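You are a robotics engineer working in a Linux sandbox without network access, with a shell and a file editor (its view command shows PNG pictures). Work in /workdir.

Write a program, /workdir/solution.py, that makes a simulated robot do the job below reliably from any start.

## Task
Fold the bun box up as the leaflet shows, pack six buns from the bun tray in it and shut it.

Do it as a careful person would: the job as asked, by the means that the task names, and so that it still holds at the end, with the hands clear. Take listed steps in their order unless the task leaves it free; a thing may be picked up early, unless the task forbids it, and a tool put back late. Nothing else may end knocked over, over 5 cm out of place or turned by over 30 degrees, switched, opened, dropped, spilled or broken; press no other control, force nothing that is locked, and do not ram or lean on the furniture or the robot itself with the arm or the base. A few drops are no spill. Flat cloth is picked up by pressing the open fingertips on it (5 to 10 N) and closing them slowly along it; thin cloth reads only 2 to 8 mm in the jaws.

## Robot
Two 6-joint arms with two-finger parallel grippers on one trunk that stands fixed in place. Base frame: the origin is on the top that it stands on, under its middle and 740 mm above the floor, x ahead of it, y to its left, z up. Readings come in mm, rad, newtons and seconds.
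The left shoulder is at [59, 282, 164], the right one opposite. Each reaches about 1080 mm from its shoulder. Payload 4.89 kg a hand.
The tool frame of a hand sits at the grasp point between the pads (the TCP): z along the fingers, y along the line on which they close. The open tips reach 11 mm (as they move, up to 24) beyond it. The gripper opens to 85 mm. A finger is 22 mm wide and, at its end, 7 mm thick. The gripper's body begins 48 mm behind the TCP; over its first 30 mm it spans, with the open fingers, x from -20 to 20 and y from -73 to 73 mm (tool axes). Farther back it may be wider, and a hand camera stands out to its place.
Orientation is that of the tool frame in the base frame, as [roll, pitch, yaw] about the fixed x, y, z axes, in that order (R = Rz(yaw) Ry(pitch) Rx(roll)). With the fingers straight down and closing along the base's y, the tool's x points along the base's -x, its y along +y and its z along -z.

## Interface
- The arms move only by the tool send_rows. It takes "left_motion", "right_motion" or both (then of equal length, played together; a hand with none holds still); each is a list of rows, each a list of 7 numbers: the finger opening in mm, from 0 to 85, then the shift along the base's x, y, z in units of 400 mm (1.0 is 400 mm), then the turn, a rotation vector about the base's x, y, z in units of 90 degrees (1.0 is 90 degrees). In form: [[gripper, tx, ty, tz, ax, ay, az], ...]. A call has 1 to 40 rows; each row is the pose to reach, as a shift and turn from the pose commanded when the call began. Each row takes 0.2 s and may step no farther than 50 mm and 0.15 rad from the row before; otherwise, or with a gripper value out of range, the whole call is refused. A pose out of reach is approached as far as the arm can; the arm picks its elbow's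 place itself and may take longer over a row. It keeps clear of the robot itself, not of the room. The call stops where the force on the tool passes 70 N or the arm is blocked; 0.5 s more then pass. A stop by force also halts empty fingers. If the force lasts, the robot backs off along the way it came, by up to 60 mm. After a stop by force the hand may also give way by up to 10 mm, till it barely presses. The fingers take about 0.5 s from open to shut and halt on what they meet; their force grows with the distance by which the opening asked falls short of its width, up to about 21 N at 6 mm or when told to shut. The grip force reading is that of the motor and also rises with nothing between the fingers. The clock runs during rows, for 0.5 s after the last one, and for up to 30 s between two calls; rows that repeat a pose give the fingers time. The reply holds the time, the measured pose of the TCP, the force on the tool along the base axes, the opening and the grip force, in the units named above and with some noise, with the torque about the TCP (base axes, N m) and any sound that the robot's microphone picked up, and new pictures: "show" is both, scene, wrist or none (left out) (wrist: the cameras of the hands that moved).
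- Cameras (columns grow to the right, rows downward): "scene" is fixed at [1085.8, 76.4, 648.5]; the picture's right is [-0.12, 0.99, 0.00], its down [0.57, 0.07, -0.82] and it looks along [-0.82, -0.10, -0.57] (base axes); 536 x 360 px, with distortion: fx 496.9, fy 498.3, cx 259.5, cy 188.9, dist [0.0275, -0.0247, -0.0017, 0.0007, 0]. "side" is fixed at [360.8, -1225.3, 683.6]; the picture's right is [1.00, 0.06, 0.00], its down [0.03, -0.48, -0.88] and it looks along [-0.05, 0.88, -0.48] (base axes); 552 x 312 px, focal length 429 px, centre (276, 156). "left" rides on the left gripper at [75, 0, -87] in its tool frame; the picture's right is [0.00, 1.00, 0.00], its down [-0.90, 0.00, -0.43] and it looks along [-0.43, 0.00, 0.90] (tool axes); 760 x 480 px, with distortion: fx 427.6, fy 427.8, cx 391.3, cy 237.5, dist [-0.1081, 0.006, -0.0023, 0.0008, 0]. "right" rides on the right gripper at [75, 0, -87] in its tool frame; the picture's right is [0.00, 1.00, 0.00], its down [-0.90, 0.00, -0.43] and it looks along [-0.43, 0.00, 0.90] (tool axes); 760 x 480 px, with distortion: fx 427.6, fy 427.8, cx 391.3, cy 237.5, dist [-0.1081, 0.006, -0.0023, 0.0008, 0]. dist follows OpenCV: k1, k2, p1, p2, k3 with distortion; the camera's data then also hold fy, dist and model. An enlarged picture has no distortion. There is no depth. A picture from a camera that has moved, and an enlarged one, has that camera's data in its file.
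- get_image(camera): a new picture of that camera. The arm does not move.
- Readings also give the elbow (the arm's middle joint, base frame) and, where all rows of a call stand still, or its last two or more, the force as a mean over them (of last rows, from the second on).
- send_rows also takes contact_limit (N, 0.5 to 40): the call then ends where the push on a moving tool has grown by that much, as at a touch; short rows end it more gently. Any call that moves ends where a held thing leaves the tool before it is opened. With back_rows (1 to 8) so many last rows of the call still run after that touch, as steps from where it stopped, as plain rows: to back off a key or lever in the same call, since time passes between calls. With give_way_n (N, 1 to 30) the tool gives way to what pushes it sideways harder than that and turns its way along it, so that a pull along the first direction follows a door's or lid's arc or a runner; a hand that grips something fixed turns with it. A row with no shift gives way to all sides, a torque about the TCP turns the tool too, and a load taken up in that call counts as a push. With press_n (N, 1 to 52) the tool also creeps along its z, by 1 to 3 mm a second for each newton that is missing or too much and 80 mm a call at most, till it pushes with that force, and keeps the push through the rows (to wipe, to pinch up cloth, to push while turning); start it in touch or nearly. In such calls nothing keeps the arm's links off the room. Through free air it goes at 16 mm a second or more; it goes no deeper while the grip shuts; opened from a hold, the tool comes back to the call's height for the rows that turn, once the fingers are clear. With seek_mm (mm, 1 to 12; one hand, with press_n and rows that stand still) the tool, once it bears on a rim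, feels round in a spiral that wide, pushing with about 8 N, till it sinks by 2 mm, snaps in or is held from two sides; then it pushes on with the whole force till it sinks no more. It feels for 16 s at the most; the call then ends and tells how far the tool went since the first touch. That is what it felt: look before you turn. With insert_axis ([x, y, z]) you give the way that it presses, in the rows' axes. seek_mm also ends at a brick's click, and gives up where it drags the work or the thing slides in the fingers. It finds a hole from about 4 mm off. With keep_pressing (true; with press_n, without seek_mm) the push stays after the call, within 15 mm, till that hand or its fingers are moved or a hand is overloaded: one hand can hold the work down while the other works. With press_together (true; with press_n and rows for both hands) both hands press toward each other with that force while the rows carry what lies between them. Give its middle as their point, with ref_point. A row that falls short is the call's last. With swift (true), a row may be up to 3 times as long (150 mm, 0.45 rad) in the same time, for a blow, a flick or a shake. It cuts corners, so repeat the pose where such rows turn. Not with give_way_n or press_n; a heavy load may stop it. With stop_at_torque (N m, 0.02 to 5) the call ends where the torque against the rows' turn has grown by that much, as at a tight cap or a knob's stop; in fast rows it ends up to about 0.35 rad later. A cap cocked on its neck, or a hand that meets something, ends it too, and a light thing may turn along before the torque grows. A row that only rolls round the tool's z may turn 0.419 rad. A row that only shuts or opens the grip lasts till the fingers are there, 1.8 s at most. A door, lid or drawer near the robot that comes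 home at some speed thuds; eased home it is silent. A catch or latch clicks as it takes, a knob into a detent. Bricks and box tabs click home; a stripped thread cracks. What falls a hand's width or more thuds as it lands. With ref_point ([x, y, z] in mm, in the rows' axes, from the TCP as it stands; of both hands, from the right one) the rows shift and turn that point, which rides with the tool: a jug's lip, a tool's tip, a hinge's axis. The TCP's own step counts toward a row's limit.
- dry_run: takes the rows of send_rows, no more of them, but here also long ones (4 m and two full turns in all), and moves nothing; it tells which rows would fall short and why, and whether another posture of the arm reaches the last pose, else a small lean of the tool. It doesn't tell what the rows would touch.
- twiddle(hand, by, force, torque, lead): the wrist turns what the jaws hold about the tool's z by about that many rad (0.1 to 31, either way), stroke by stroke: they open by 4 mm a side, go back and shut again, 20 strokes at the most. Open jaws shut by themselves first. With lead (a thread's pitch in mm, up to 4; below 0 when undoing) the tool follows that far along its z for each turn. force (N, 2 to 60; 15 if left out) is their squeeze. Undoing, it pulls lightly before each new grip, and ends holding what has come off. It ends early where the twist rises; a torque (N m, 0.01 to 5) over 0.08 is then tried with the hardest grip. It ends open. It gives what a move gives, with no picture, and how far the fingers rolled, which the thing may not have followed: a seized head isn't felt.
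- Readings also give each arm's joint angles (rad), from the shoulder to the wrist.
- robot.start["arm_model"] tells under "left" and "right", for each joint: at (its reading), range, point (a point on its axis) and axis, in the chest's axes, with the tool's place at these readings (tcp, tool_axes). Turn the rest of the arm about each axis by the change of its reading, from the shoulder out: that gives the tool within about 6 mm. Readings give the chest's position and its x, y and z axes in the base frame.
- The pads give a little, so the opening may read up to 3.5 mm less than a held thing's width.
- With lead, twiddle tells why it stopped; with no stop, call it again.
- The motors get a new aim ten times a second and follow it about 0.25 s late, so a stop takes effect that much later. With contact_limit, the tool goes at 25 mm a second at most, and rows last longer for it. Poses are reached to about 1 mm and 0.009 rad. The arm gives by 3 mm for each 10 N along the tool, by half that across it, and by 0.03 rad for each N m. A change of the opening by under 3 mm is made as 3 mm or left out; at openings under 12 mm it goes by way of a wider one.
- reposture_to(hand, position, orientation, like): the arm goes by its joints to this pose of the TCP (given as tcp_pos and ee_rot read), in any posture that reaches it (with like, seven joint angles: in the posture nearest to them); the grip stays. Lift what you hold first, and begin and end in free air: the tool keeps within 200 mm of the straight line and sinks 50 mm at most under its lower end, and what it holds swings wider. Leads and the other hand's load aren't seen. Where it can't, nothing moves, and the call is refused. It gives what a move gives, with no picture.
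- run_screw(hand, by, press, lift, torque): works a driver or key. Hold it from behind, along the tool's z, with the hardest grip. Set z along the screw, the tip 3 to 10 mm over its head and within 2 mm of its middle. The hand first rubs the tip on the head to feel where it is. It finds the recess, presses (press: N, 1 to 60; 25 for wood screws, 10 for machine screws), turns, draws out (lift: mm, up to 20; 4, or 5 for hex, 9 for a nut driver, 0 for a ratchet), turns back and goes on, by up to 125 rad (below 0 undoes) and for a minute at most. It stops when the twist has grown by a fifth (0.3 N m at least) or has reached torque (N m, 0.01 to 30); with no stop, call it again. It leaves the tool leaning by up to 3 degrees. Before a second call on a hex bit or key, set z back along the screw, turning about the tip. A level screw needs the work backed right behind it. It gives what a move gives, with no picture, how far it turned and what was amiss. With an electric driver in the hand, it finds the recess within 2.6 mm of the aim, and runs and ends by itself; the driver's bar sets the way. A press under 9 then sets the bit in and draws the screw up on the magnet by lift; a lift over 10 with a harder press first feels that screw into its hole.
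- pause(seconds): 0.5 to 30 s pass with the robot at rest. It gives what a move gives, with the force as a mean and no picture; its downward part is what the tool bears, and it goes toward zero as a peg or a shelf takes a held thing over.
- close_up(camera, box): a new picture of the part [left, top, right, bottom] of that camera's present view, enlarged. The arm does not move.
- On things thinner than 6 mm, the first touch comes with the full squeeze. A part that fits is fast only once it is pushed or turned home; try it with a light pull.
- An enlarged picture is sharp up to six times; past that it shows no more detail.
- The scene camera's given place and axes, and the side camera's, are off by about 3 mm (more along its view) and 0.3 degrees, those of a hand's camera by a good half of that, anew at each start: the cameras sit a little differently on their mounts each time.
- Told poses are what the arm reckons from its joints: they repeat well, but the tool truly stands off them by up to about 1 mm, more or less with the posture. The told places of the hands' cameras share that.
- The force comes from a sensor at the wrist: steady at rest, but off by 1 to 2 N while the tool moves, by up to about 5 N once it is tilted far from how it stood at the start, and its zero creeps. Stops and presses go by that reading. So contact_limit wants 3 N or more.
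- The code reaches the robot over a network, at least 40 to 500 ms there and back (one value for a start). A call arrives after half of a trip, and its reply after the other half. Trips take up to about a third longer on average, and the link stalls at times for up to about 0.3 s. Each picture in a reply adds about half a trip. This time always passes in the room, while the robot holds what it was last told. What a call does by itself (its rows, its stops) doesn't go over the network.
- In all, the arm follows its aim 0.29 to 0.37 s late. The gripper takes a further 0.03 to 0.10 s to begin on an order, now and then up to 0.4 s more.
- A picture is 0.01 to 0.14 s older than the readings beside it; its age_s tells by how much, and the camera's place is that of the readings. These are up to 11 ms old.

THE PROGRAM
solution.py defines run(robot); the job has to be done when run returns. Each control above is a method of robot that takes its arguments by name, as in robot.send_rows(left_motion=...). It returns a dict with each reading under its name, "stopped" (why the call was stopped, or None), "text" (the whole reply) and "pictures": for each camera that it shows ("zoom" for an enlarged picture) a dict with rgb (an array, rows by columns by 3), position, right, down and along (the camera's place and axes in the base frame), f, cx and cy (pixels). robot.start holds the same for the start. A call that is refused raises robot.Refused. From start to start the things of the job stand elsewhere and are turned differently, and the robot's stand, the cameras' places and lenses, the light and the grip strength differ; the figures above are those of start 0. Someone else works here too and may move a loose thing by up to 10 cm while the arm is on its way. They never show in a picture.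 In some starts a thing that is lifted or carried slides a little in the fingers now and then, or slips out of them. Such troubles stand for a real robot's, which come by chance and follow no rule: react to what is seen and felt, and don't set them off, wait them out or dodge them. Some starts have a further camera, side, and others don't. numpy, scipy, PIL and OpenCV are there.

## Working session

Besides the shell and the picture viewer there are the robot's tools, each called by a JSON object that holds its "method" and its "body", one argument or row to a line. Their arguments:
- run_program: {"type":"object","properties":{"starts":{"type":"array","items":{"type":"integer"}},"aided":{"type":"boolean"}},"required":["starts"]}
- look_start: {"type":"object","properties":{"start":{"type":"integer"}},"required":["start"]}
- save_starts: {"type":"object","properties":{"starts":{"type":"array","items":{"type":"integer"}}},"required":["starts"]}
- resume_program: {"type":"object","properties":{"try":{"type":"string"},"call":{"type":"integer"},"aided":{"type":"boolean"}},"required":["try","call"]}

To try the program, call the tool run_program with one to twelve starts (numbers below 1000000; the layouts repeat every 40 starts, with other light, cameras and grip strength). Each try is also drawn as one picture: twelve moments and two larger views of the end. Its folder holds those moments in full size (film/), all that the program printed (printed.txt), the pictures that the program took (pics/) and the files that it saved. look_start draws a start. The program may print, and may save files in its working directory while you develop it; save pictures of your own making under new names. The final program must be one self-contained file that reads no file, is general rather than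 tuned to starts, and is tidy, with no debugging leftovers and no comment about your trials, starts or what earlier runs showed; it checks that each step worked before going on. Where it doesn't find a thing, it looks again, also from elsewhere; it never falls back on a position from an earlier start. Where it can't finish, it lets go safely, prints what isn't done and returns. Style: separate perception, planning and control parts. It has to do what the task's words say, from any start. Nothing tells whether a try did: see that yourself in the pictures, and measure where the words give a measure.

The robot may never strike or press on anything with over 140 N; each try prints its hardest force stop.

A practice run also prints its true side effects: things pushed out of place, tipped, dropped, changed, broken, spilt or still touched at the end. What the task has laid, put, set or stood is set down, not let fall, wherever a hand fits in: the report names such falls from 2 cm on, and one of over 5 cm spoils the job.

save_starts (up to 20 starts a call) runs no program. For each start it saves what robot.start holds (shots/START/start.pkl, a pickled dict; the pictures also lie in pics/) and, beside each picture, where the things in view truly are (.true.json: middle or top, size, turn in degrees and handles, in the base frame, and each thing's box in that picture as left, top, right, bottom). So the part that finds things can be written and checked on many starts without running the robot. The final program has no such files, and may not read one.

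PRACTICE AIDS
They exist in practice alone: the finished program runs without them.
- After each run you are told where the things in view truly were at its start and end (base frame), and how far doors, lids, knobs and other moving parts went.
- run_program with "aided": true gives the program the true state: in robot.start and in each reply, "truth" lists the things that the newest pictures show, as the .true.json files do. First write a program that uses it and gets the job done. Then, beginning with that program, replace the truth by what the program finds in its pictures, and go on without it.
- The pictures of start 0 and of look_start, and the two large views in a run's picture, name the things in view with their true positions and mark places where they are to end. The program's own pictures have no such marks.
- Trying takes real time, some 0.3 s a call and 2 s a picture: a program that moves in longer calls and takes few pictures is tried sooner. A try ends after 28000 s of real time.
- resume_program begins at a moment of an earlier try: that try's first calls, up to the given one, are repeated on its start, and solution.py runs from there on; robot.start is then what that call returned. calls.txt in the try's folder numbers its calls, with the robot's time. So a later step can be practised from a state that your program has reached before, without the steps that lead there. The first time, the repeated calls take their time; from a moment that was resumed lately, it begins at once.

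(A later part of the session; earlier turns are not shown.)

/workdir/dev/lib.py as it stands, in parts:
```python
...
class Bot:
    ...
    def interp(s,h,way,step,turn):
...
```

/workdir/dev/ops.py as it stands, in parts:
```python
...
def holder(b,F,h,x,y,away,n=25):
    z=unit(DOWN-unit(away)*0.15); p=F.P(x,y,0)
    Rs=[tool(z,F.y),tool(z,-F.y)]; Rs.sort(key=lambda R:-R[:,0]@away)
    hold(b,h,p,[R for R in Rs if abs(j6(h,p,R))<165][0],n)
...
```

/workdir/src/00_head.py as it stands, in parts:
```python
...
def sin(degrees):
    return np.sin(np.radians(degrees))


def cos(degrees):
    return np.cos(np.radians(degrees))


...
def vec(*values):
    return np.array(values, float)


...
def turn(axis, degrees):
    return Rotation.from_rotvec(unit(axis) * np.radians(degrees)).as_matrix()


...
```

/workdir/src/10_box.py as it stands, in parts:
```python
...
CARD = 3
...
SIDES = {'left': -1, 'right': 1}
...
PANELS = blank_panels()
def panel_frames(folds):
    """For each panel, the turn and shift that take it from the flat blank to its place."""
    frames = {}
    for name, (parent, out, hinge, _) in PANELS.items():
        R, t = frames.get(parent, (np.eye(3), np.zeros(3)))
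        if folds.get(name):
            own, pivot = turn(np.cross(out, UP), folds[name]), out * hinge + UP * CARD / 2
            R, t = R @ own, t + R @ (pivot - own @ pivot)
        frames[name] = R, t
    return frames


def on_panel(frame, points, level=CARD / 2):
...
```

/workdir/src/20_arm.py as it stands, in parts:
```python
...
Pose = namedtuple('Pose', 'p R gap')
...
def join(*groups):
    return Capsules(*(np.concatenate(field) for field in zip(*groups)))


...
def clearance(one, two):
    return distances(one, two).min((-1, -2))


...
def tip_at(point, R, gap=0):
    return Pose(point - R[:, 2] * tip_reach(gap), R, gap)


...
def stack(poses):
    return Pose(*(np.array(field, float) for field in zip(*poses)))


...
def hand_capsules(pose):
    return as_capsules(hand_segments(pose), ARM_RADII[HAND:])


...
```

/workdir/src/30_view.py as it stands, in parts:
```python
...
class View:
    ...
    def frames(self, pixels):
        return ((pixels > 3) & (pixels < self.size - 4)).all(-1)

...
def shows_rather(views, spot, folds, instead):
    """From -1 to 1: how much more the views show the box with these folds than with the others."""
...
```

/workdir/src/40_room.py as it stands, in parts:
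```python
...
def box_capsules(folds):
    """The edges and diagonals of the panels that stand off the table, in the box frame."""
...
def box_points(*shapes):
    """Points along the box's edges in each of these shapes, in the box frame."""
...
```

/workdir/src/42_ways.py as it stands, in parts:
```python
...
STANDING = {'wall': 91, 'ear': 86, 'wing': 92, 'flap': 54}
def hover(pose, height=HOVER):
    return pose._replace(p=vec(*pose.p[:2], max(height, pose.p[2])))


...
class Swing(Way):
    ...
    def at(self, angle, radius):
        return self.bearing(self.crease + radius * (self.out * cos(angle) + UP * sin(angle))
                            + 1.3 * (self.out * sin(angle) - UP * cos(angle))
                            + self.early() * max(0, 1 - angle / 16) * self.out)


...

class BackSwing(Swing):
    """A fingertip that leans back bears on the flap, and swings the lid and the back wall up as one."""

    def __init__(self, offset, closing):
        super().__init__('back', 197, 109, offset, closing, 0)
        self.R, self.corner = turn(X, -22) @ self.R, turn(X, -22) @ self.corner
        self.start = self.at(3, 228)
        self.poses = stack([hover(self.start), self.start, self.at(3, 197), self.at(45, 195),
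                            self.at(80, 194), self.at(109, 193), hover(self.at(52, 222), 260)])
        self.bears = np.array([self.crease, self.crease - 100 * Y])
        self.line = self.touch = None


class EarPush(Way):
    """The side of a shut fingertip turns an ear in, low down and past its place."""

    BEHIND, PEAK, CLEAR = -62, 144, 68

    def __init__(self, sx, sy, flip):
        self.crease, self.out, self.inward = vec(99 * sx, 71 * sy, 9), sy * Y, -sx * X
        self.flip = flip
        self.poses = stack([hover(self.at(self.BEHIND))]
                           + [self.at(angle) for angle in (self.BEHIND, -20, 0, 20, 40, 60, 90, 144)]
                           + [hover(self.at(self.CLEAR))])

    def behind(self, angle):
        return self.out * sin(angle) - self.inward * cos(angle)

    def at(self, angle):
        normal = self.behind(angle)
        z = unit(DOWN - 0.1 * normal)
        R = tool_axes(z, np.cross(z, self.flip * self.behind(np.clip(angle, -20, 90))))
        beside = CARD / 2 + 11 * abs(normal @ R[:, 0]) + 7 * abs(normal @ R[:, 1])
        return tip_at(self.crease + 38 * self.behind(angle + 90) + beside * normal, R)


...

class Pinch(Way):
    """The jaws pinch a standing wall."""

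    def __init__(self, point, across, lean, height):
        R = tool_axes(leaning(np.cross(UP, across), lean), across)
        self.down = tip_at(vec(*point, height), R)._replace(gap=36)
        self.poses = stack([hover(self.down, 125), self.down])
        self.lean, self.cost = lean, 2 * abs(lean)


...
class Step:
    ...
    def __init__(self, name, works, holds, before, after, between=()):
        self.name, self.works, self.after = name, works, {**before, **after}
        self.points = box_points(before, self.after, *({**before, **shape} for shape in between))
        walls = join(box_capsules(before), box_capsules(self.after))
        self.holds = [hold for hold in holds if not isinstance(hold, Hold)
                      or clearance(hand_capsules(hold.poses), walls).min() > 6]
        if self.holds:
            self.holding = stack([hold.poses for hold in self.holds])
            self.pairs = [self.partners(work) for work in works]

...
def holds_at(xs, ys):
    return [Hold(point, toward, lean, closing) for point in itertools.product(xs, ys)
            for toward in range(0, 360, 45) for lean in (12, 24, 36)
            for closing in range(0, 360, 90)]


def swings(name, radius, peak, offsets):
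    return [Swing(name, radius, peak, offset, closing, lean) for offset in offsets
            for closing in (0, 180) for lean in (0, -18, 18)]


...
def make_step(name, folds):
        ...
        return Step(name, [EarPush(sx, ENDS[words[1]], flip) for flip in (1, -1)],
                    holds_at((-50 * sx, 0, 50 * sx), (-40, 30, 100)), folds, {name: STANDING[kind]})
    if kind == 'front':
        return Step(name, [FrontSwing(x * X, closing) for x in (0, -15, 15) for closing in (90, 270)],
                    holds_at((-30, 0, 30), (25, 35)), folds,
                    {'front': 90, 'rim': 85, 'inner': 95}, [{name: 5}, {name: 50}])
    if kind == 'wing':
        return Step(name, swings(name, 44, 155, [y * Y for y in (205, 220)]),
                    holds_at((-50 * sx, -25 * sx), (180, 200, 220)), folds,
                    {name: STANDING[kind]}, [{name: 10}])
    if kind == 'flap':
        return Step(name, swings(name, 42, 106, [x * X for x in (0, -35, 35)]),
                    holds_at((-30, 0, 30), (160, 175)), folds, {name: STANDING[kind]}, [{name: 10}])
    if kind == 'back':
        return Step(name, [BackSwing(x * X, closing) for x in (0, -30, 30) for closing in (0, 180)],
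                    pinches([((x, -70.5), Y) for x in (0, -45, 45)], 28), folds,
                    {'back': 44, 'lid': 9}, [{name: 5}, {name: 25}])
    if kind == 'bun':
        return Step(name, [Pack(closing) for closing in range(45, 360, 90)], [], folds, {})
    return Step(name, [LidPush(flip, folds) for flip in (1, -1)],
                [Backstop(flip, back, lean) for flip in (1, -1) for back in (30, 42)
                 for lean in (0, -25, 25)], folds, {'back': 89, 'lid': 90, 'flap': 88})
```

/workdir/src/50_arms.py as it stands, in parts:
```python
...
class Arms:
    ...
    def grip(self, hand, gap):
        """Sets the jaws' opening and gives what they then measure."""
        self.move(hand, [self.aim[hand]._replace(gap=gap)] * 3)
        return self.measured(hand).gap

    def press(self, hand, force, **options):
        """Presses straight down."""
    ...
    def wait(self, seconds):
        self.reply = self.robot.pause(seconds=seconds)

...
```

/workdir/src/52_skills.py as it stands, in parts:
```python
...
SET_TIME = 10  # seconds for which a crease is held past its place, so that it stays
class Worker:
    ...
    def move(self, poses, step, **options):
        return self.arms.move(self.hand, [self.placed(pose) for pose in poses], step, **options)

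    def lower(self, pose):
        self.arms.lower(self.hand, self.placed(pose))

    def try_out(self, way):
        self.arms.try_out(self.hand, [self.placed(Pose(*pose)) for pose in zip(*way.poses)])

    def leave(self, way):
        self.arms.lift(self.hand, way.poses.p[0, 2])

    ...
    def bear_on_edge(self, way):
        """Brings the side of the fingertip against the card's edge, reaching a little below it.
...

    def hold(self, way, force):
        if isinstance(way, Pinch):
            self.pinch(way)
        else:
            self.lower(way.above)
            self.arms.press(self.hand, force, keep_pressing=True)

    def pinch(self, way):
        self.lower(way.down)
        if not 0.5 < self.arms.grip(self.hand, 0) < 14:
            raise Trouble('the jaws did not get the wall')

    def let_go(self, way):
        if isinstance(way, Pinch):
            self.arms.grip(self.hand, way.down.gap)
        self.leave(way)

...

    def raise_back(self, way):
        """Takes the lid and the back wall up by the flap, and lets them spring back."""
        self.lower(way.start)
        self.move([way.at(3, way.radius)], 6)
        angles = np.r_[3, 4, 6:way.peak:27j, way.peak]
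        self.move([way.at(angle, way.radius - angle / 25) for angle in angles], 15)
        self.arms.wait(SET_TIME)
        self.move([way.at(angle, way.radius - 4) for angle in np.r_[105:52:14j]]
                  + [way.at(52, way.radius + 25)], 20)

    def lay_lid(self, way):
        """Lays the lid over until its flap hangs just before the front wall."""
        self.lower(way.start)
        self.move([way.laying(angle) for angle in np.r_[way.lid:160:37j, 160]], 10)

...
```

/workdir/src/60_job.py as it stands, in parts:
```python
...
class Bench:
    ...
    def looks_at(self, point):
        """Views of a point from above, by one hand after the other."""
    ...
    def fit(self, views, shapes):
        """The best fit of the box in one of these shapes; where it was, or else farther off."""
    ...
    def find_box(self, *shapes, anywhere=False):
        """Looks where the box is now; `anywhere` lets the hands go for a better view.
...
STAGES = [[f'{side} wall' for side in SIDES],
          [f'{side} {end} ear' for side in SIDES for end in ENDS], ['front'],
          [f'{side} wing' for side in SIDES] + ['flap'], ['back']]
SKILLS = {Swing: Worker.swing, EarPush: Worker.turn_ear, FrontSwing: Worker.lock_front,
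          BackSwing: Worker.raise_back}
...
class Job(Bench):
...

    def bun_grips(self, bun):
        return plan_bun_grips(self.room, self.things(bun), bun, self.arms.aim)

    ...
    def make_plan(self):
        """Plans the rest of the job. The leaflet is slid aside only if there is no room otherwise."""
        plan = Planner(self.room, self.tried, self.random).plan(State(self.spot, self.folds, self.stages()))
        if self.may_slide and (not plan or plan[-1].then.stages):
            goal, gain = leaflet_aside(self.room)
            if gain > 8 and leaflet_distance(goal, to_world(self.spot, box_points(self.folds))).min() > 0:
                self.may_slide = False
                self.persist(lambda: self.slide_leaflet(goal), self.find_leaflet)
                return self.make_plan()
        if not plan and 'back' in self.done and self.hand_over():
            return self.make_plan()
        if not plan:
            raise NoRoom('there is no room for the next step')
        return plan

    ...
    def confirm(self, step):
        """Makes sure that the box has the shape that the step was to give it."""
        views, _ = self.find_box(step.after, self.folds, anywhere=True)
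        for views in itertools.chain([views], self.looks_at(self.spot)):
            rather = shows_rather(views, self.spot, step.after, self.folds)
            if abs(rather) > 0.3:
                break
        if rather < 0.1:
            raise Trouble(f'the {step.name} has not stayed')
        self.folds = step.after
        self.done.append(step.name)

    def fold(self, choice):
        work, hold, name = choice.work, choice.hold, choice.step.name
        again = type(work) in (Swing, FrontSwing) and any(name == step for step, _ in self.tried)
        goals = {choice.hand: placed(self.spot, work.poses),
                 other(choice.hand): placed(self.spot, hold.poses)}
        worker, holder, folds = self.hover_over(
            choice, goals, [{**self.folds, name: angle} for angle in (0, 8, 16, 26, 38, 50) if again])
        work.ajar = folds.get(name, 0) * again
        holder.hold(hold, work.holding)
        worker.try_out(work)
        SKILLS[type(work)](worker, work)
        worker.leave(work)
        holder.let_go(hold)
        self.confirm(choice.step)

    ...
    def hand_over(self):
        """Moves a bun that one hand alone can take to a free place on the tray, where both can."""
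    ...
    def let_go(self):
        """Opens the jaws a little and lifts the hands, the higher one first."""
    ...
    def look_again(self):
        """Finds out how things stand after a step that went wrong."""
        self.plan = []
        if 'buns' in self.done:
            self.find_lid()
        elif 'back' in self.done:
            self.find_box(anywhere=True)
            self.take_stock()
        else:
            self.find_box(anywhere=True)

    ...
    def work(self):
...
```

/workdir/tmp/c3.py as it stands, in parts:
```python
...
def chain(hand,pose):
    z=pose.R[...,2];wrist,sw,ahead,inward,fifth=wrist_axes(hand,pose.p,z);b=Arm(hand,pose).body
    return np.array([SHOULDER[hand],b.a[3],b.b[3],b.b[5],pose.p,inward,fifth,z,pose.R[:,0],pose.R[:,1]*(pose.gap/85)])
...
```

```bash
cd /workdir && sed -n 1,228p src/30_view.py; grep -n "def hand_capsules" -A22 src/20_arm.py; grep -n "def tip_at" -A8 src/20_arm.py;  grep -n "def tip_reach" -A6 src/20_arm.py; grep -n "def tool_axes" -A6 src/20_arm.py; sed -n 1,4p runs/069_start523/calls.txt
```

```text
# ---------------------------------------------------------------- perception

CARD_TINT = vec(0.17, 0.26)  # log(red / green) and log(green / blue) of the card; a bun has twice that


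def grey_tint(tint, light, earlier):
    """The tint of the grey things in a picture. Where card fills it, the camera's earlier tints tell."""
    lit = tint[light >= min(np.log(70), np.percentile(light, 95))]
    low, high = np.percentile(lit.sum(1), (10, 35))
    grey = np.median(lit[(lit.sum(1) >= low) & (lit.sum(1) <= high)], 0)
    usual = np.median(earlier or [grey], 0)
    return grey if (grey - usual).sum() < 0.3 * CARD_TINT.sum() else usual


class View:
    """A picture without distortion. `brown` is 0 on grey things, 1 on card and about 2 on a bun."""

    def __init__(self, picture, blockers, error, greys=()):
        self.origin = vec(*picture['position'])
        self.axes = np.column_stack([picture[key] for key in ('right', 'down', 'along')])
        self.focal = vec(picture['f'], picture.get('fy', picture['f']))
        self.centre = vec(picture['cx'], picture['cy'])
        self.blockers, self.error = blockers, error
        rgb = np.float32(picture['rgb'])
        if picture.get('dist') is not None:
            K = np.diag([*self.focal, 1])
            K[:2, 2] = self.centre
            rgb = cv2.undistort(rgb, K, vec(*picture['dist']))
        self.size = vec(*rgb.shape[1::-1])
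        logs = np.log(cv2.GaussianBlur(rgb, (0, 0), 0.7) + 6)
        self.light = logs.mean(2)
        tint = logs[..., :2] - logs[..., 1:]
        self.grey = grey_tint(tint, self.light, greys)
        tint -= self.grey
        self.brown = np.float32(np.minimum(tint.sum(2) / CARD_TINT.sum(),
                                           tint[..., 0] / CARD_TINT[0] + 0.4))

    def project(self, points, mount=None):
        """Pixels of points; mount shifts and turns the camera in its own axes."""
        p = (points - self.origin) @ self.axes
        if mount is not None:
            p = p - mount[:3] - np.cross(np.radians(mount[3:]), p - mount[:3])
        return p[..., :2] / np.maximum(p[..., 2:], 10) * self.focal + self.centre

    def frames(self, pixels):
        return ((pixels > 3) & (pixels < self.size - 4)).all(-1)

    def sees(self, points):
        """Which points are in the picture and not hidden by the robot."""
        seen = self.frames(self.project(points)) & ((points - self.origin) @ self.axes[:, 2] > 30)
        ends = points[seen][:, None]
        rays = Capsules(ends * 0 + self.origin, ends, vec(0))
        seen[seen] = clearance(rays, self.blockers) > 4
        return seen

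    def uncovered(self):
        """An image that is 1 where the robot is not in the picture."""
        pixels = np.stack(np.meshgrid(*(np.arange(4, size, 8) for size in self.size)), -1)
        ends = self.origin + 2000 * np.dstack([(pixels - self.centre) / self.focal,
                                               np.ones(pixels.shape[:2])]) @ self.axes.T
        rays = Capsules(0 * ends[..., None, :] + self.origin, ends[..., None, :], vec(0))
        return cv2.resize(np.uint8(clearance(rays, self.blockers) > 4), self.brown.shape[::-1])

    def from_above(self, image, height, step):
        """An image as it lies on a level plane, and where it shows that plane."""
        seen = np.uint8(self.sees(table_grid(height, 10)))
        pixels = self.project(table_grid(height, step))
        seen = cv2.resize(cv2.erode(seen, None), pixels.shape[1::-1]) > 0
        return sample(image, pixels), seen & self.frames(pixels)


TABLE_LOW, TABLE_HIGH = vec(-500, -800), vec(900, 800)


def table_grid(height, step):
    """Points over the robot's surroundings, indexed by x and y."""
    x, y = np.meshgrid(*(np.arange(low + step / 2, high, step)
                         for low, high in zip(TABLE_LOW, TABLE_HIGH)), indexing='ij')
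    return np.stack([x, y, 0 * x + height], -1)


def sample(image, pixels):
    pixels = np.float32(np.clip(pixels, -9, 9999))
    return cv2.remap(image, pixels[..., 0], pixels[..., 1], cv2.INTER_LINEAR,
                     borderMode=cv2.BORDER_REPLICATE)


def box_solids(spot, folds):
    """The corners of each panel."""
    return [to_world(spot, np.vstack([on_panel(frame, PANELS[name].outline, level)
                                      for level in (0, CARD)]))
            for name, frame in panel_frames(folds).items()]


def filled(shape, clouds):
    mask = np.zeros(shape, np.uint8)
    for cloud in clouds:
        hull = cv2.convexHull(np.int32(np.clip(cloud, -5000, 5000) * 8))
        cv2.fillConvexPoly(mask, hull, 1, shift=3)
    return mask


def search_box(views, folds, near=(200, 0)):
    """The spot at which the box's shape covers the card in the views best."""
    step, half = 5, 90
    maps = []
    for view in views:
        brown, seen = view.from_above(view.brown, CARD, step)
        maps.append(np.float32(np.clip(1 - 2.5 * abs(brown - 1), -1, 1) * seen))
    best = (-np.inf, None)
    for yaw in range(0, 360, 5):
        solids, score = box_solids((*near, yaw), folds), 0
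        for view, card in zip(views, maps):
            eye = view.origin
            shadows = [eye + (s - eye) * (eye[2] - CARD) / np.maximum(eye[2] - s[:, 2:], 40)
                       for s in solids]
            inside = filled((2 * half + 1,) * 2, [(s[:, 1::-1] - near[::-1]) / step + half
                                                  for s in shadows])
            pattern = 2 * np.float32(inside) - cv2.dilate(inside, np.ones((11, 11)))
            score = score + cv2.filter2D(card, -1, pattern, borderType=cv2.BORDER_CONSTANT)
        at = np.unravel_index(score.argmax(), score.shape)
        best = max(best, (score[at], (*(TABLE_LOW + (vec(*at) + 0.5) * step), yaw)))
    return vec(*best[1])


OUTLINES = {name: along_outline(panel.outline, 6) for name, panel in PANELS.items()}


def outline_points(spot, folds):
    """Points along the panels' edges: on the underside, on the top, and a little farther along."""
    parts = []
    for name, frame in panel_frames(folds).items():
        points, ways = OUTLINES[name]
        parts.append([on_panel(frame, points, 0), on_panel(frame, points, CARD),
                      on_panel(frame, points + ways, 0)])
    return to_world(spot, np.concatenate(parts, 1))


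def silhouette(view, spot, folds, mount):
    """The edge points that stand against the background: level, index, pixel and outward normal."""
    points = outline_points(spot, folds)
    under, top, farther = pixels = view.project(points, mount)
    mask = filled(view.brown.shape, [view.project(s, mount) for s in box_solids(spot, folds)])
    index = np.tile(np.flatnonzero(view.sees(points[1])), 2)
    normal = unit(farther - under)[index, ::-1] * vec(1, -1)
    normal[len(index) // 2:] *= -1
    level = np.int_(dot((top - under)[index], normal) > 0)
    at = pixels[level, index]
    if not len(at):
        return level, index, at, normal
    beside = at[:, None] + normal[:, None] * vec(2.5, 5, 8)[:, None]
    keep = (sample(mask, beside) == 0).all(1) & view.frames(beside).all(1)
    return level[keep], index[keep], at[keep], normal[keep]


def edge_offsets(view, at, normal, reach):
    """How far out along each normal the card ends, and whether it does so within reach."""
    steps = np.arange(-reach - 3, reach + 4.)
    line = at[:, None] + normal[:, None] * steps[:, None]
    brown = np.clip(sample(view.brown, line), 0, 1.2)
    inner, outer = (brown[:, :-6] + brown[:, 1:-5]) / 2, (brown[:, 5:-1] + brown[:, 6:]) / 2
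    drop = (inner - outer) * (inner > 0.7) * (outer < 0.6) * view.frames(line[:, 3:-3])
    slope = brown[:, 2:-4] - brown[:, 4:-2]
    best = (drop * (1 + slope) * (1 - 0.3 * abs(steps[3:-3]) / reach)).argmax(1)
    rows = np.arange(len(at))
    window = brown[rows[:, None], best[:, None] + np.arange(1, 6)]
    share = (window - outer[rows, best, None]) / np.maximum(drop[rows, best, None], 0.1)
    return steps[best + 3] + share.sum(1) - 2.5, drop[rows, best] > 0.35


Fit = namedtuple('Fit', 'spot folds share error')


def fit_box(views, spot, folds, loose, reaches=(24, 16, 8, 4, 3)):
    """Fits the box's silhouette to the views. `loose` tells how far each free fold may be off."""
    names, size = list(loose), 3 + len(loose)
    start = np.concatenate([spot, [folds.get(name, 0) for name in names], np.zeros(6 * len(views))])
    spread = np.concatenate([(40, 40, 15), list(loose.values())]
                            + [np.repeat((view.error, view.error / 10), 3) for view in views])
    state = start.copy()

    def shape(values):
        return values[:3], {**folds, **dict(zip(names, values[3:]))}

    for reach in reaches:
        nudged = [outline_points(*shape(state[:size] + 0.1 * e)) for e in np.eye(size)]
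        points = outline_points(*shape(state[:size]))
        slopes, misses, wanted = [np.zeros((0, len(state)))], [np.zeros(0)], 0
        for i, view in enumerate(views):
            own = slice(size + 6 * i, size + 6 * i + 6)
            level, index, at, normal = silhouette(view, *shape(state[:size]), state[own])
            if not len(at):
                continue
            offset, found = edge_offsets(view, at, normal, reach)
            moved = [view.project(p[level, index], state[own]) for p in nudged]
            moved += [view.project(points[level, index], state[own] + 0.1 * e) for e in np.eye(6)]
            slope = np.zeros((len(at), len(state)))
            slope[:, np.r_[:size, own]] = dot(np.array(moved) - at, normal).T / 0.1
            slopes.append(slope[found])
            misses.append(offset[found])
            wanted += len(at)
        slope, miss = np.vstack(slopes), np.concatenate(misses)
        change = np.zeros(len(state))
        for scale in (reach, reach / 2, reach / 4, reach / 4):
            weight = 1 / (1 + ((miss - slope @ change) / scale) ** 2) ** 2 / reach ** 2
            doubt = np.linalg.inv(slope.T * weight @ slope + np.diag(spread ** -2.))
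            change = doubt @ (slope.T * weight @ miss + (start - state) / spread ** 2)
        state += change
    share = np.sum(abs(miss - slope @ change) < 2) / (wanted + 10)
    return Fit(*shape(state[:size]), share, np.sqrt(doubt[0, 0] + doubt[1, 1] + 4 * doubt[2, 2]))


def shows_rather(views, spot, folds, instead):
    """From -1 to 1: how much more the views show the box with these folds than with the others."""
    votes = [np.zeros(0)]
    for view in views:
        one, two = (filled(view.brown.shape, [view.project(s) for s in box_solids(spot, shape)])
                    for shape in (folds, instead))
        for shape, mask, sign in ((folds, one > two, 1), (instead, two > one, -1)):
            points = outline_points(spot, shape)[1]
            points = np.vstack([points, (points + np.roll(points, 5, 0)) / 2])
            points = points[view.sees(points)]
            if len(points):
                pixels = view.project(points)[:, None] + 4 * heading(np.arange(0, 360, 60))[:, :2]
                telling = (sample(cv2.erode(np.uint8(mask), None), pixels) > 0) & view.frames(pixels)
                votes.append(sign * np.sign(sample(view.brown, pixels)[telling] - 0.55) / view.error)
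    votes = np.concatenate(votes)
    return votes.sum() / (abs(votes).sum() + 5)
109:def hand_capsules(pose):
110-    return as_capsules(hand_segments(pose), ARM_RADII[HAND:])
111-
112-
113-def wrist_axes(hand, p, z):
114-    """The wrist's centre from the shoulder, the arm's plane and the axis of the fifth joint."""
115-    side = SIDE[hand]
116-    wrist = p - WRIST_TO_TCP * z - SHOULDER[hand]
117-    out = np.maximum(norm(wrist[..., :2]), WRIST_OFFSET + 1)
118-    swing = np.degrees(np.arctan2(wrist[..., 1], wrist[..., 0])
119-                       + side * np.arcsin(WRIST_OFFSET / out))
120-    ahead = heading(swing)
121-    inward = side * np.cross(ahead, UP)
122-    return wrist, swing, ahead, inward, side * unit(np.cross(inward, z))
123-
124-
125-class Arm:
126-    """The joint angles and the capsules of an arm at a pose, or at a batch of poses."""
127-
128-    def __init__(self, hand, pose):
129-        z, x = pose.R[..., 2], pose.R[..., 0]
130-        wrist, self.swing, ahead, inward, fifth = wrist_axes(hand, pose.p, z)
131-        span = wrist - WRIST_LINK * fifth
70:def tip_at(point, R, gap=0):
71-    return Pose(point - R[:, 2] * tip_reach(gap), R, gap)
72-
73-
74-def shifted(pose, by):
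75-    return pose._replace(p=pose.p + by)
76-
77-
78-def stack(poses):
59:def tip_reach(gap):
60-    """How far the fingertips stand out beyond the TCP at this opening."""
61-    return 24 + 57.15 * (np.sqrt(1 - (np.asarray(gap) / 114.3 - 0.0924) ** 2) - 0.9957)
62-
63-
64-def tool_axes(along, closing):
65-    z = unit(along)
64:def tool_axes(along, closing):
65-    z = unit(along)
66-    y = unit(closing - z * dot(closing, z))
67-    return np.column_stack([np.cross(y, z), y, z])
68-
69-
70-def tip_at(point, R, gap=0):
1 0.2 s get_image
2 0.5 s get_image
3 2.5 s send_rows
4 4.1 s send_rows
```

```bash
cd /workdir; cat dev/trace.py; for r in runs/067_start* runs/066_start*; do echo $r $(grep -c . $r/calls.txt) $(grep -h "STATE" $r/log.txt | grep -m1 "'front'\]" | cut -c1-120); done; sed -n 84,108p src/20_arm.py; cat tmp/P.py | head -40
```

```text
# ======== development tracing
import time, builtins, pickle, traceback
_t0 = time.time(); _DRY = 1
_log = open('log.txt', 'w')
_N = {'calls': 0, 'clock': 0, 'job': None, 'truth': {}, 'looks': 0, 'pics': []}
def print(*a): builtins.print(f"[{_N['calls']}|{_N['clock']:.0f}|{time.time()-_t0:.0f}]", *a, file=_log, flush=True)
np.set_printoptions(precision=1, suppress=True, linewidth=250)
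class _Robot:
    def __init__(s, robot): s.r = robot; s.start = robot.start; s.Refused = robot.Refused
    def __getattr__(s, name):
        def call(**k):
            _N['calls'] += name != 'dry_run' or _DRY
            r = getattr(s.r, name)(**k); _N['clock'] = r.get('clock', _N['clock'])
            for t in r.get('truth', []): _N['truth'][t['name'] if t['name'] != 'bun' else ('bun', len(_N['truth']))] = t
            if name == 'dry_run' and 'short' in r['text']: print('DRY', r['text'][:250])
            if name == 'get_image': _N['pics'].append((k['camera'], r['pictures'][k['camera']]))
            if name == 'send_rows':
                h = 'left' if 'left_motion' in k else 'right'
                extra = [l for l in r['text'].split('\n') if l and not l.startswith(('left_', 'right_', 'chest', 'clock', 'left joints', 'right joints', 'stopped', 'stops so'))]
                who = [f.name for f in traceback.extract_stack()[:-1] if f.name not in ('call', 'move', 'fly', '<lambda>', 'run', '<module>', 'w')][-2:]
                p = vec(*r[h+'_tcp_pos']); j = _N['job']
                loc = to_local(j.spot, p) if j and j.spot is not None else p
                print('  ', '/'.join(who), h[0], len(k[h+'_motion']), loc, 'F', r[h+'_force'], 'O', r[other(h)+'_force'], 'g', r[h+'_finger_gap'], r[h+'_finger_force'], (r['stopped'] or '').replace('the force on the tool changed by as much as was asked', 'TOUCH').split(';')[0], ' | '.join(extra)[:250])
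            return r
        return call
def _wrap(owner, name, before=None, after=None):
    f = getattr(owner, name) if not isinstance(owner, dict) else owner[name]
    def w(*a, **k):
        if before: before(*a, **k)
        t = time.time(); r = f(*a, **k)
        if after: after(r, time.time()-t, *a, **k)
        return r
    owner.__setitem__(name, w) if isinstance(owner, dict) else setattr(owner, name, w)
def _short(n): return n[8:].replace('left', 'l').replace('right', 'r').replace(' lid ', ' ').replace('front ear', 'fe').replace('back ear', 'be')
def _views0(arms, *a): _N['truth'] = {}; _N['pics'] = []
def _views1(r, t, arms, *a):
    j = _N['job']; _N['looks'] += 1
    pics = {c: {**p, 'rgb': cv2.imencode('.png', p['rgb'])[1]} for c, p in _N['pics']}
    pickle.dump(dict(pics=pics, poses={h: tuple(arms.measured(h)) for h in HANDS}, truth=list(_N['truth'].values()), spot=j.spot, folds=j.folds, filled=j.filled, call=_N['calls']), open(f"look{_N['looks']:03d}.pkl", 'wb'))
_wrap(Arms, 'views', _views0, _views1)
def _fit(f, t, views, spot, folds, *a):
    b = _N['truth'].get('bun box'); e = ''
    if b: d = f.spot - (*b['centre'][:2], b['yaw']); d[2] = wrap(d[2]); e = f"ERR {d} tilt {b['tilt']}"
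    print(f"look{_N['looks']} fit", f.spot, f'share {f.share:.2f} sd {f.error:.1f}', e, f'{t:.1f}s', {_short(n): t['now'] for n, t in _N['truth'].items() if 'now' in t and n.startswith('bun box') and abs(t['now']) > .5})
_wrap(globals(), 'fit_box', None, _fit)
_wrap(globals(), 'shows_rather', None, lambda r, t, *a: print(f'rather {r:.2f}'))
def _plans(r, t, *a): print('PLANNED', len(r), r and not r[-1].then.stages, f'cost {sum(x.choice.cost for x in r):.0f} {t:.0f}s')
_wrap(Planner, 'plan', None, _plans)
_wrap(Job, 'carry', lambda j, hand, grip, path: print('CARRY', hand, type(grip).__name__, grip.lean, path[0], path[-1]))
def _plan(c, t, *a):
    lean = lambda w: round(float(np.degrees(np.arccos(min(1, -w.poses.R[1][2, 2])))))
    print('PLAN', c.step.name, c.hand, f'cost {c.cost:.0f} lean {lean(c.work)}', c.hold and (c.hold.poses.p[1], lean(c.hold)), c.spot)
_wrap(Job, 'get_ready', None, _plan)
def _state(j, *a):
    r = j.room; L = lambda v: np.round(v, 1).tolist()
    print('STATE', repr(dict(call=_N['calls'], spot=L(j.spot), folds={k: float(v) for k, v in j.folds.items()}, done=j.done, filled=sorted(j.filled), room=[L(r.edge), L(r.leaflet), L(r.tray), L(r.buns), L(r.home)], rest={h: [np.round(v, 4).tolist() for v in p] for h, p in j.rest.items()})))
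for _n in ('next_step', 'slide_leaflet', 'tidy_up'): _wrap(Job, _n, _state)
_wrap(globals(), 'search_leaflet', None, lambda r, t, *a: print('LEAFLET', r[0], f'{r[1]:.1f} {t:.1f}s'))
_wrap(globals(), 'search_table', None, lambda r, t, *a: print('EDGE', r[0], f'{r[1]:.1f} {t:.1f}s'))
_wrap(globals(), 'search_tray', None, lambda r, t, *a: print('TRAY', r[0], np.round(r[1] * 100), _N['truth'].get('bun tray', {}).get('centre'), _N['truth'].get('bun tray', {}).get('yaw')))
_wrap(Job, 'reach_for_leaflet', None, lambda r, t, j, goal: print('LGRIP', r[0], r[1].slant, r[1].down.p, r[1].down.R[:, 2] * 100, r[1].cost, j.room.leaflet, goal))
def _buns(r, t, *a):
    T = [vec(*v['centre']) for k, v in _N['truth'].items() if k[0] == 'bun']
    print('BUNS', len(r), 'of', len(T), [(np.round(b[:2]).tolist(), T and round(float(min(norm(b[:2] - x[:2]) for x in T)), 1)) for b in r])
_wrap(globals(), 'find_buns', None, _buns)
_REF = []
def _learn(c, b):
    print('LEARN', b)
    if b.bodies:
        m = distances(*b.bodies) - Caution().to_arm; i = np.unravel_index(m.argmin(), m.shape); print('   nearest', i, round(float(m.min())))
        _REF.append((str(b), [tuple(x) for x in b.bodies])); pickle.dump(_REF, open('refusals.pkl', 'wb'))
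_wrap(Caution, 'learn', _learn)
def _init(r, t, j, robot):
    _N['job'] = j
    S = globals().get('RESUME')
    if S:
        _N['calls'] = S['call']; j.spot = vec(*S['spot']); j.folds, j.done, j.filled = S['folds'], S['done'], set(S['filled'])
        edge, leaflet, tray, buns, home = S['room']
        j.room = Room(vec(*edge), vec(*leaflet), vec(*tray), [vec(*v) for v in buns], j.caution, None if home == leaflet else vec(*home))
        j.rest = {h: Pose(np.array(p), np.array(R), g) for h, (p, R, g) in S['rest'].items()}
_wrap(Job, '__init__', None, _init)
_run = run
def run(robot):
    try: _run(_Robot(robot))
    except Exception: print(traceback.format_exc())
    print('END')
runs/067_start440 606 [263|591|1143] STATE {'call': 263, 'spot': [290.0, -186.9, 77.7], 'folds': {'right wall': 91.0, 'right front ear': 86.0,
runs/067_start445 667 [291|591|1204] STATE {'call': 291, 'spot': [119.1, -131.0, 50.6], 'folds': {'right wall': 91.0, 'right front ear': 86.0,
runs/067_start447 571 [228|538|1064] STATE {'call': 228, 'spot': [227.8, -55.0, 27.2], 'folds': {'right wall': 91.0, 'right front ear': 86.0,
runs/067_start449 162
runs/067_start450 706 [248|546|1168] STATE {'call': 248, 'spot': [-83.5, -179.1, -37.2], 'folds': {'right wall': 91.0, 'right front ear': 86.0
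runs/067_start451 595 [273|598|1117] STATE {'call': 273, 'spot': [-116.3, -202.8, -40.3], 'folds': {'right wall': 91.0, 'right front ear': 86.
runs/067_start452 589 [274|536|1081] STATE {'call': 274, 'spot': [-96.0, -180.9, -46.6], 'folds': {'right wall': 91.0, 'right front ear': 86.0
runs/067_start454 583 [250|578|1111] STATE {'call': 250, 'spot': [-97.9, -188.4, -42.1], 'folds': {'right wall': 91.0, 'right front ear': 86.0
runs/067_start455 641 [285|654|1276] STATE {'call': 285, 'spot': [214.5, -201.5, 81.5], 'folds': {'right wall': 91.0, 'right front ear': 86.0,
runs/067_start456 634 [280|626|1197] STATE {'call': 280, 'spot': [191.3, -189.7, 63.3], 'folds': {'right wall': 91.0, 'right front ear': 86.0,
runs/067_start459 614 [257|532|1022] STATE {'call': 257, 'spot': [386.3, -136.0, 116.2], 'folds': {'right wall': 91.0, 'right front ear': 86.0
runs/067_start464 584 [265|566|1116] STATE {'call': 265, 'spot': [412.3, -117.1, 107.1], 'folds': {'right wall': 91.0, 'right front ear': 86.0
runs/066_start401 756 [360|942|1558] STATE {'call': 360, 'spot': [333.2, -144.0, 136.3], 'folds': {'right wall': 91.0, 'right front ear': 86.0
runs/066_start402 571 [203|508|887] STATE {'call': 203, 'spot': [404.5, -157.8, 88.1], 'folds': {'left wall': 91.0, 'left front ear': 86.0, 'l
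runs/066_start403 617 [292|558|1100] STATE {'call': 292, 'spot': [256.0, -135.9, 53.3], 'folds': {'left wall': 91.0, 'left front ear': 86.0, '
runs/066_start404 564 [267|534|976] STATE {'call': 267, 'spot': [290.1, -173.8, 235.7], 'folds': {'left wall': 91.0, 'left front ear': 86.0, '
runs/066_start406 578 [210|453|824] STATE {'call': 210, 'spot': [384.1, -70.1, 96.3], 'folds': {'left wall': 91.0, 'left front ear': 86.0, 'le
runs/066_start413 706 [340|732|1452] STATE {'call': 340, 'spot': [281.6, -233.0, 102.2], 'folds': {'right wall': 91.0, 'right front ear': 86.0
runs/066_start415 109
runs/066_start420 655 [310|697|1300] STATE {'call': 310, 'spot': [-65.2, -216.1, 251.0], 'folds': {'right wall': 91.0, 'right front ear': 86.0
runs/066_start423 563 [210|525|976] STATE {'call': 210, 'spot': [276.7, -32.9, 50.0], 'folds': {'right wall': 91.0, 'right front ear': 86.0, '
runs/066_start427 594 [230|448|919] STATE {'call': 230, 'spot': [284.9, -57.5, 48.6], 'folds': {'right wall': 91.0, 'right front ear': 86.0, '
runs/066_start431 676 [339|762|1358] STATE {'call': 339, 'spot': [306.6, -197.7, 98.4], 'folds': {'left wall': 91.0, 'left front ear': 86.0, '
runs/066_start434 687 [298|592|1068] STATE {'call': 298, 'spot': [-100.2, -183.0, -45.3], 'folds': {'right wall': 91.0, 'right front ear': 86.
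    spot = np.asarray(spot, float)
    spot = spot.reshape(spot.shape[:-1] + (1,) * np.ndim(pose.gap) + (3,))
    M = yaw_matrix(spot[..., 2])
    p = dot(M, pose.p[..., None, :]) + spot * vec(1, 1, 0)
    return Pose(p, M @ pose.R, pose.gap + 0 * p[..., 0])


def hand_segments(pose):
    """The two ends of each capsule from HAND on."""
    p, (x, y, z) = pose.p, np.moveaxis(pose.R, -1, 0)
    gap = np.asarray(pose.gap, float)[..., None]
    wide = gap / 85
    ends = [(p - 255 * z, p - 135 * z), (p - 76 * z - 22 * y, p - 76 * z + 22 * y),
            (p + 82 * x - 98 * z, p + 45 * x - 116 * z)]
    ends += [(p + s * (52 + 13 * wide) * y - (62 + 22 * wide) * z,
              p + s * (22 + 44 * wide) * y - (26 + 12 * wide) * z) for s in (1, -1)]
    ends += [(p + s * (gap / 2 + 4) * y - (45 + 5 * wide) * z,
              p + s * (gap / 2 + 2) * y + (tip_reach(gap) - 10) * z) for s in (1, -1)]
    return ends


def as_capsules(ends, radii):
    return Capsules(*(np.stack(np.broadcast_arrays(*field), -2) for field in zip(*ends)), radii)


import sys,pickle,glob,time,json
sys.path.insert(0,'/workdir/tmp')
def src(*fs):
    for f in fs: exec(compile(open(f).read(),f,'exec'),globals())
src(*[f for f in sorted(glob.glob('/workdir/src/*.py')) if f[13]<'5'])
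np.set_printoptions(precision=1,suppress=True,linewidth=200)
from lay import layout
def pose_of(r,h): return Pose(vec(*r[h+'_tcp_pos']),Rotation.from_euler('xyz',r[h+'_ee_rot']).as_matrix(),max(0,r[h+'_finger_gap']))
def views_of(r,cams=('left','right','scene'),arms=None):
    A={h:Arm(h,pose_of(arms or r,h)).body for h in HANDS};V=[]
    for c,p in r['pictures'].items():
        if c not in cams: continue
        B=join(MAST,*PEDESTAL.values(),*[some(A[h],np.r_[:WRIST,HAND+3:13]) if h==c else A[h] for h in HANDS])
        v=View(p,B,1.5 if c in HANDS else 4);v.rgb=p['rgb'];v.name=c
        K=np.diag([*v.focal,1]);K[:2,2]=v.centre
        if p.get('dist') is not None: v.rgb=cv2.undistort(p['rgb'],K,vec(*p['dist']))
        V.append(v)
    return V
def surveys():
    for d in sorted(glob.glob('/workdir/runs/*/survey.pkl')):
        n=int(d.split('start')[1].split('/')[0]);D=pickle.load(open(d,'rb'))
        yield n,D
def overlay(v,spot,folds):
    im=v.rgb[:,:,::-1].copy()
    l,i,at,n=silhouette(v,spot,folds,np.zeros(6))
    if len(at):
        o,f=edge_offsets(v,at,n,4)
        for p,k in zip(at,f): cv2.circle(im,tuple(np.int32(p*8)),8,(0,255,0) if k else (0,0,255),-1,shift=3)
    return im
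```

```bash
cd /workdir && rm -rf src2 && cp -r src src2 && cat > tmp/ed_order.py <<'E'
def sub(f, a, b):
    p = '/workdir/src2/' + f; s = open(p).read(); assert s.count(a) == 1, (f, a, s.count(a)); open(p, 'w').write(s.replace(a, b))
def cut(f, a, z, b):
    p = '/workdir/src2/' + f; s = open(p).read(); i = s.index(a); j = s.index(z, i); open(p, 'w').write(s[:i] + b + s[j:])
B, W, K, J = '10_box.py', '42_ways.py', '52_skills.py', '60_job.py'
E
cat > tmp/e_a.py <<'E'
from ed_order import *
sub(B, '''takes it from the flat blank to its place."""''' if False else '''    """For each panel, the turn and shift that take it from the flat blank to its place."""
''', '''    """For each panel, the turn and shift that take it from the flat blank to its place.

    A box that is `tipped` lies on its lid instead of its floor.
    """
''')
sub(B, '''        frames[name] = R, t
    return frames
''', '''        frames[name] = R, t
    base, origin = frames['lid' if folds.get('tipped') else 'floor']
    return {name: (base.T @ R, (t - origin) @ base) for name, (R, t) in frames.items()}
''')
cut(W, 'class BackSwing', 'class EarPush', '''class BackSwing(Swing):
    """A fingertip lifts the flap's edge, leans back under it, and swings the lid and the back wall up."""

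    def __init__(self, offset, closing):
        super().__init__('back', 231.5, 109, offset, closing, 0)
        self.poses = stack([hover(self.start), self.start, *map(self.raised, (20, 45, 80, self.peak)),
                            hover(self.clear(), 260)])
        self.bears = np.array([self.crease + 135 * Y, self.crease - 100 * Y])

    def leant(self, angle, radius):
        back = turn(X, -np.interp(angle, (2, 12, 30, 50), (0, 28, 28, 22)))
        return Pose(self.at(angle, radius).p + self.corner - back @ self.corner, back @ self.R, 0)

    def raised(self, angle):
        return self.leant(angle, self.radius - np.interp(angle, (0, 22, 45, 70, 109), (3, 4, 14, 24, 34)))

    def clear(self):
        return self.leant(36, self.radius + 10)


''')
sub(W, '''class Pinch(Way):
    """The jaws pinch a standing wall."""

    def __init__(self, point, across, lean, height):
''', '''class LidHold(Hold):
    """The shut fingertips take the raised lid down to the table and press it there; the box tips up."""

    SHORT = 14  # the fingertips start this many degrees before the lid

    def __init__(self, point, toward, lean, closing, swerve, folds):
        super().__init__(point, toward, lean, closing)
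        self.swerve = swerve
        self.start = self.arc(folds, [1 + self.SHORT / folds['back']])[0]
        self.poses = stack([hover(self.start, 215), self.start, self.down])
        self.cost, self.bears = self.cost + swerve / 2, np.array([self.point, 74 * Y])

    def arc(self, folds, parts):
        """The poses as the box rolls over its back edge, with these parts of the way left."""
        poses, reach = [], self.point[1] - PANELS['lid'].hinge
        for part in parts:
            wall = part * folds['back']
            lid = wall + folds['lid']
            point = vec(self.point[0], 74 + 50.5 * cos(wall) + reach * cos(lid) - 9 * sin(lid),
                        self.above.p[2] - self.down.p[2] + CARD + 50.5 * sin(wall) + reach * sin(lid))
            poses.append(tip_at(point, turn(X, self.swerve * min(part, 1)) @ self.down.R))
        return poses


class Pinch(Way):
    """The jaws pinch a standing wall."""

    def __init__(self, point, across, lean, height):
        self.point = vec(*point, height)
''')
sub(W, '''        self.down = tip_at(vec(*point, height), R)._replace(gap=36)''', '''        self.down = tip_at(self.point, R)._replace(gap=36)''')
cut(W, '''        self.points = box_points(before, self.after, *(''', '''        if self.holds:''', '''        shapes = [before, self.after, *({**before, **shape} for shape in between)]
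        if holds and isinstance(holds[0], LidHold):
            shapes += [tipped(shape) for shape in shapes]
        self.points = box_points(*shapes)
        self.holds = holds
        if holds and isinstance(holds[0], Hold):
            walls = join(*(box_capsules(shape) for shape in shapes[len(shapes) - len(between) - 2:][:2]))
            self.holds = [hold for hold in holds if clearance(hand_capsules(hold.down), walls) > 6
                          and clearance(hand_capsules(hover(hold.down, 125)), walls) > 6]
''')
sub(W, '''def swings(name''', '''def tipped(folds):
    return {**folds, 'tipped': True}


def lid_holds_at(xs, ys, folds):
    """On its way down the hand swerves toward the box, as far as it must to keep off the lid."""
    holds, box = [], box_capsules(folds)
    for way in itertools.product(itertools.product(xs, ys), range(0, 360, 45), (12, 24, 36), range(0, 360, 90)):
        for swerve in (0, 15, 30, 45):
            hold = LidHold(*way, swerve, folds)
            if clearance(hand_capsules(stack(hold.arc(folds, (1, 0.6)))), box)[0] > -2:
                holds.append(hold)
                break
    return holds


def swings(name''')
sub(W, "holds_at((-50 * sx, -25 * sx), (180, 200, 220)), folds,", "lid_holds_at((-50 * sx, -25 * sx), (180, 200, 220), folds), folds,")
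sub(W, "holds_at((-30, 0, 30), (160, 175)), folds, {name: STANDING[kind]}, [{name: 10}])", "lid_holds_at((-30, 0, 30), (160, 175), folds), folds,\n                    {name: STANDING[kind]}, [{name: 10}])")
sub(W, "[BackSwing(x * X, closing) for x in (0, -30, 30) for closing in (0, 180)]", "[BackSwing(x * X, closing) for x in (0, -40, 40) for closing in (0, 180)]")
sub(W, "for x in (0, -45, 45)], 28)", "for x in (0, -40, 40)], 28)")
sub(W, "stack(hold.arc(folds, (1, 0.6)))), box)[0] > -2", "hold.arc(folds, [1])[0]), box) > -2")

sub(K, '''    def hold(self, way, force):
        if isinstance(way, Pinch):
            self.pinch(way)
        else:
            self.lower(way.above)
            self.arms.press(self.hand, force, keep_pressing=True)
''', '''    def hold(self, way, force, folds):
        if isinstance(way, Pinch):
            return self.pinch(way)
        if isinstance(way, LidHold):
            self.lower(way.start)
            self.move(way.arc(folds, np.linspace(1.2, 0, 19)) + [way.above], 10)
        else:
            self.lower(way.above)
        self.arms.press(self.hand, force, keep_pressing=True)
''')
sub(K, '''    def let_go(self, way):
        if isinstance(way, Pinch):
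            self.arms.grip(self.hand, way.down.gap)
''', '''    def let_go(self, way, folds=None):
        if isinstance(way, Pinch):
            self.arms.grip(self.hand, way.down.gap)
        elif isinstance(way, LidHold):
            self.move([way.above, *way.arc(folds, np.linspace(0, 1.2, 19)), way.start], 10)
''')
cut(K, '    def raise_back', '    def lay_lid', '''    def raise_back(self, way):
        """Takes the lid and the back wall up by the flap's edge, and lets them spring back."""
        self.bear_on_edge(way)
        self.move([way.raised(angle) for angle in np.r_[0, 0.5, 1, 1.5, 2:12:8j, 14:22:5j]], 10)
        self.move([way.raised(angle) for angle in np.r_[25:way.peak:24j, way.peak]], 20)
        self.arms.wait(SET_TIME)
        self.move([way.raised(angle) for angle in np.r_[105:42:16j]] + [way.clear()], 20)

''')
sub(J, '''['front'],
          [f'{side} wing' for side in SIDES] + ['flap'], ['back']]''', '''['front'], ['back'],
          [f'{side} wing' for side in SIDES] + ['flap']]''')
sub(J, "if not plan and 'back' in self.done and self.hand_over():", "if not plan and self.is_folded() and self.hand_over():")
sub(J, "elif 'back' in self.done:", "elif self.is_folded():")
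sub(J, '''    def bun_grips(self, bun):''', '''    def is_folded(self):
        return set(STAGES[-1]) <= set(self.done)

    def bun_grips(self, bun):''')
cut(J, '''        views, _ = self.find_box(step.after, self.folds, anywhere=True)''', '''            if abs(rather)''', '''        views, fit = self.find_box(step.after, self.folds, anywhere=True)
        sprung = {name: fit.folds[name] for name in ('back', 'lid') if name in self.folds}
        for views in itertools.chain([views], self.looks_at(self.spot)):
            rather = shows_rather(views, self.spot, {**step.after, **sprung}, {**self.folds, **sprung})
''')
cut(J, '''        holder.hold(hold, work.holding)''', '''        self.confirm(choice.step)''', '''        try:
            holder.hold(hold, work.holding, folds)
            if isinstance(hold, LidHold):
                self.find_box(tipped(folds))
                worker.spot = self.spot
            worker.try_out(work)
            SKILLS[type(work)](worker, work)
        finally:
            worker.leave(work)
            holder.let_go(hold, folds)
''')
E
cd tmp && python3 e_a.py && cd .. && sed 's#src/\*#src2/*#' mkd > mkd2 && chmod +x mkd2 && ./mkd2 067_start447 228 && ls -t tmp/*.py | head -20 && grep -l "Planner(" tmp/*.py
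```

```text
RESUME = {'call': 228, 'spot': [227.8, -55.0, 27.2], 'folds': {'right wall': 91.0, 'right front ear': 86.0, 'right back ear': 86.0, 'left wall': 91.0,
tmp/e_a.py
tmp/ed_order.py
tmp/solution_069.py
tmp/ends3.py
tmp/ends2.py
tmp/ends1.py
tmp/ends0.py
tmp/t9c.py
tmp/t9b.py
tmp/t9.py
tmp/ph.py
tmp/rf.py
tmp/wb2.py
tmp/wb.py
tmp/ub2.py
tmp/ub.py
tmp/ff.py
tmp/fr.py
tmp/mock.py
tmp/r396.py
tmp/p2.py
tmp/p3.py
tmp/solution_069.py
```

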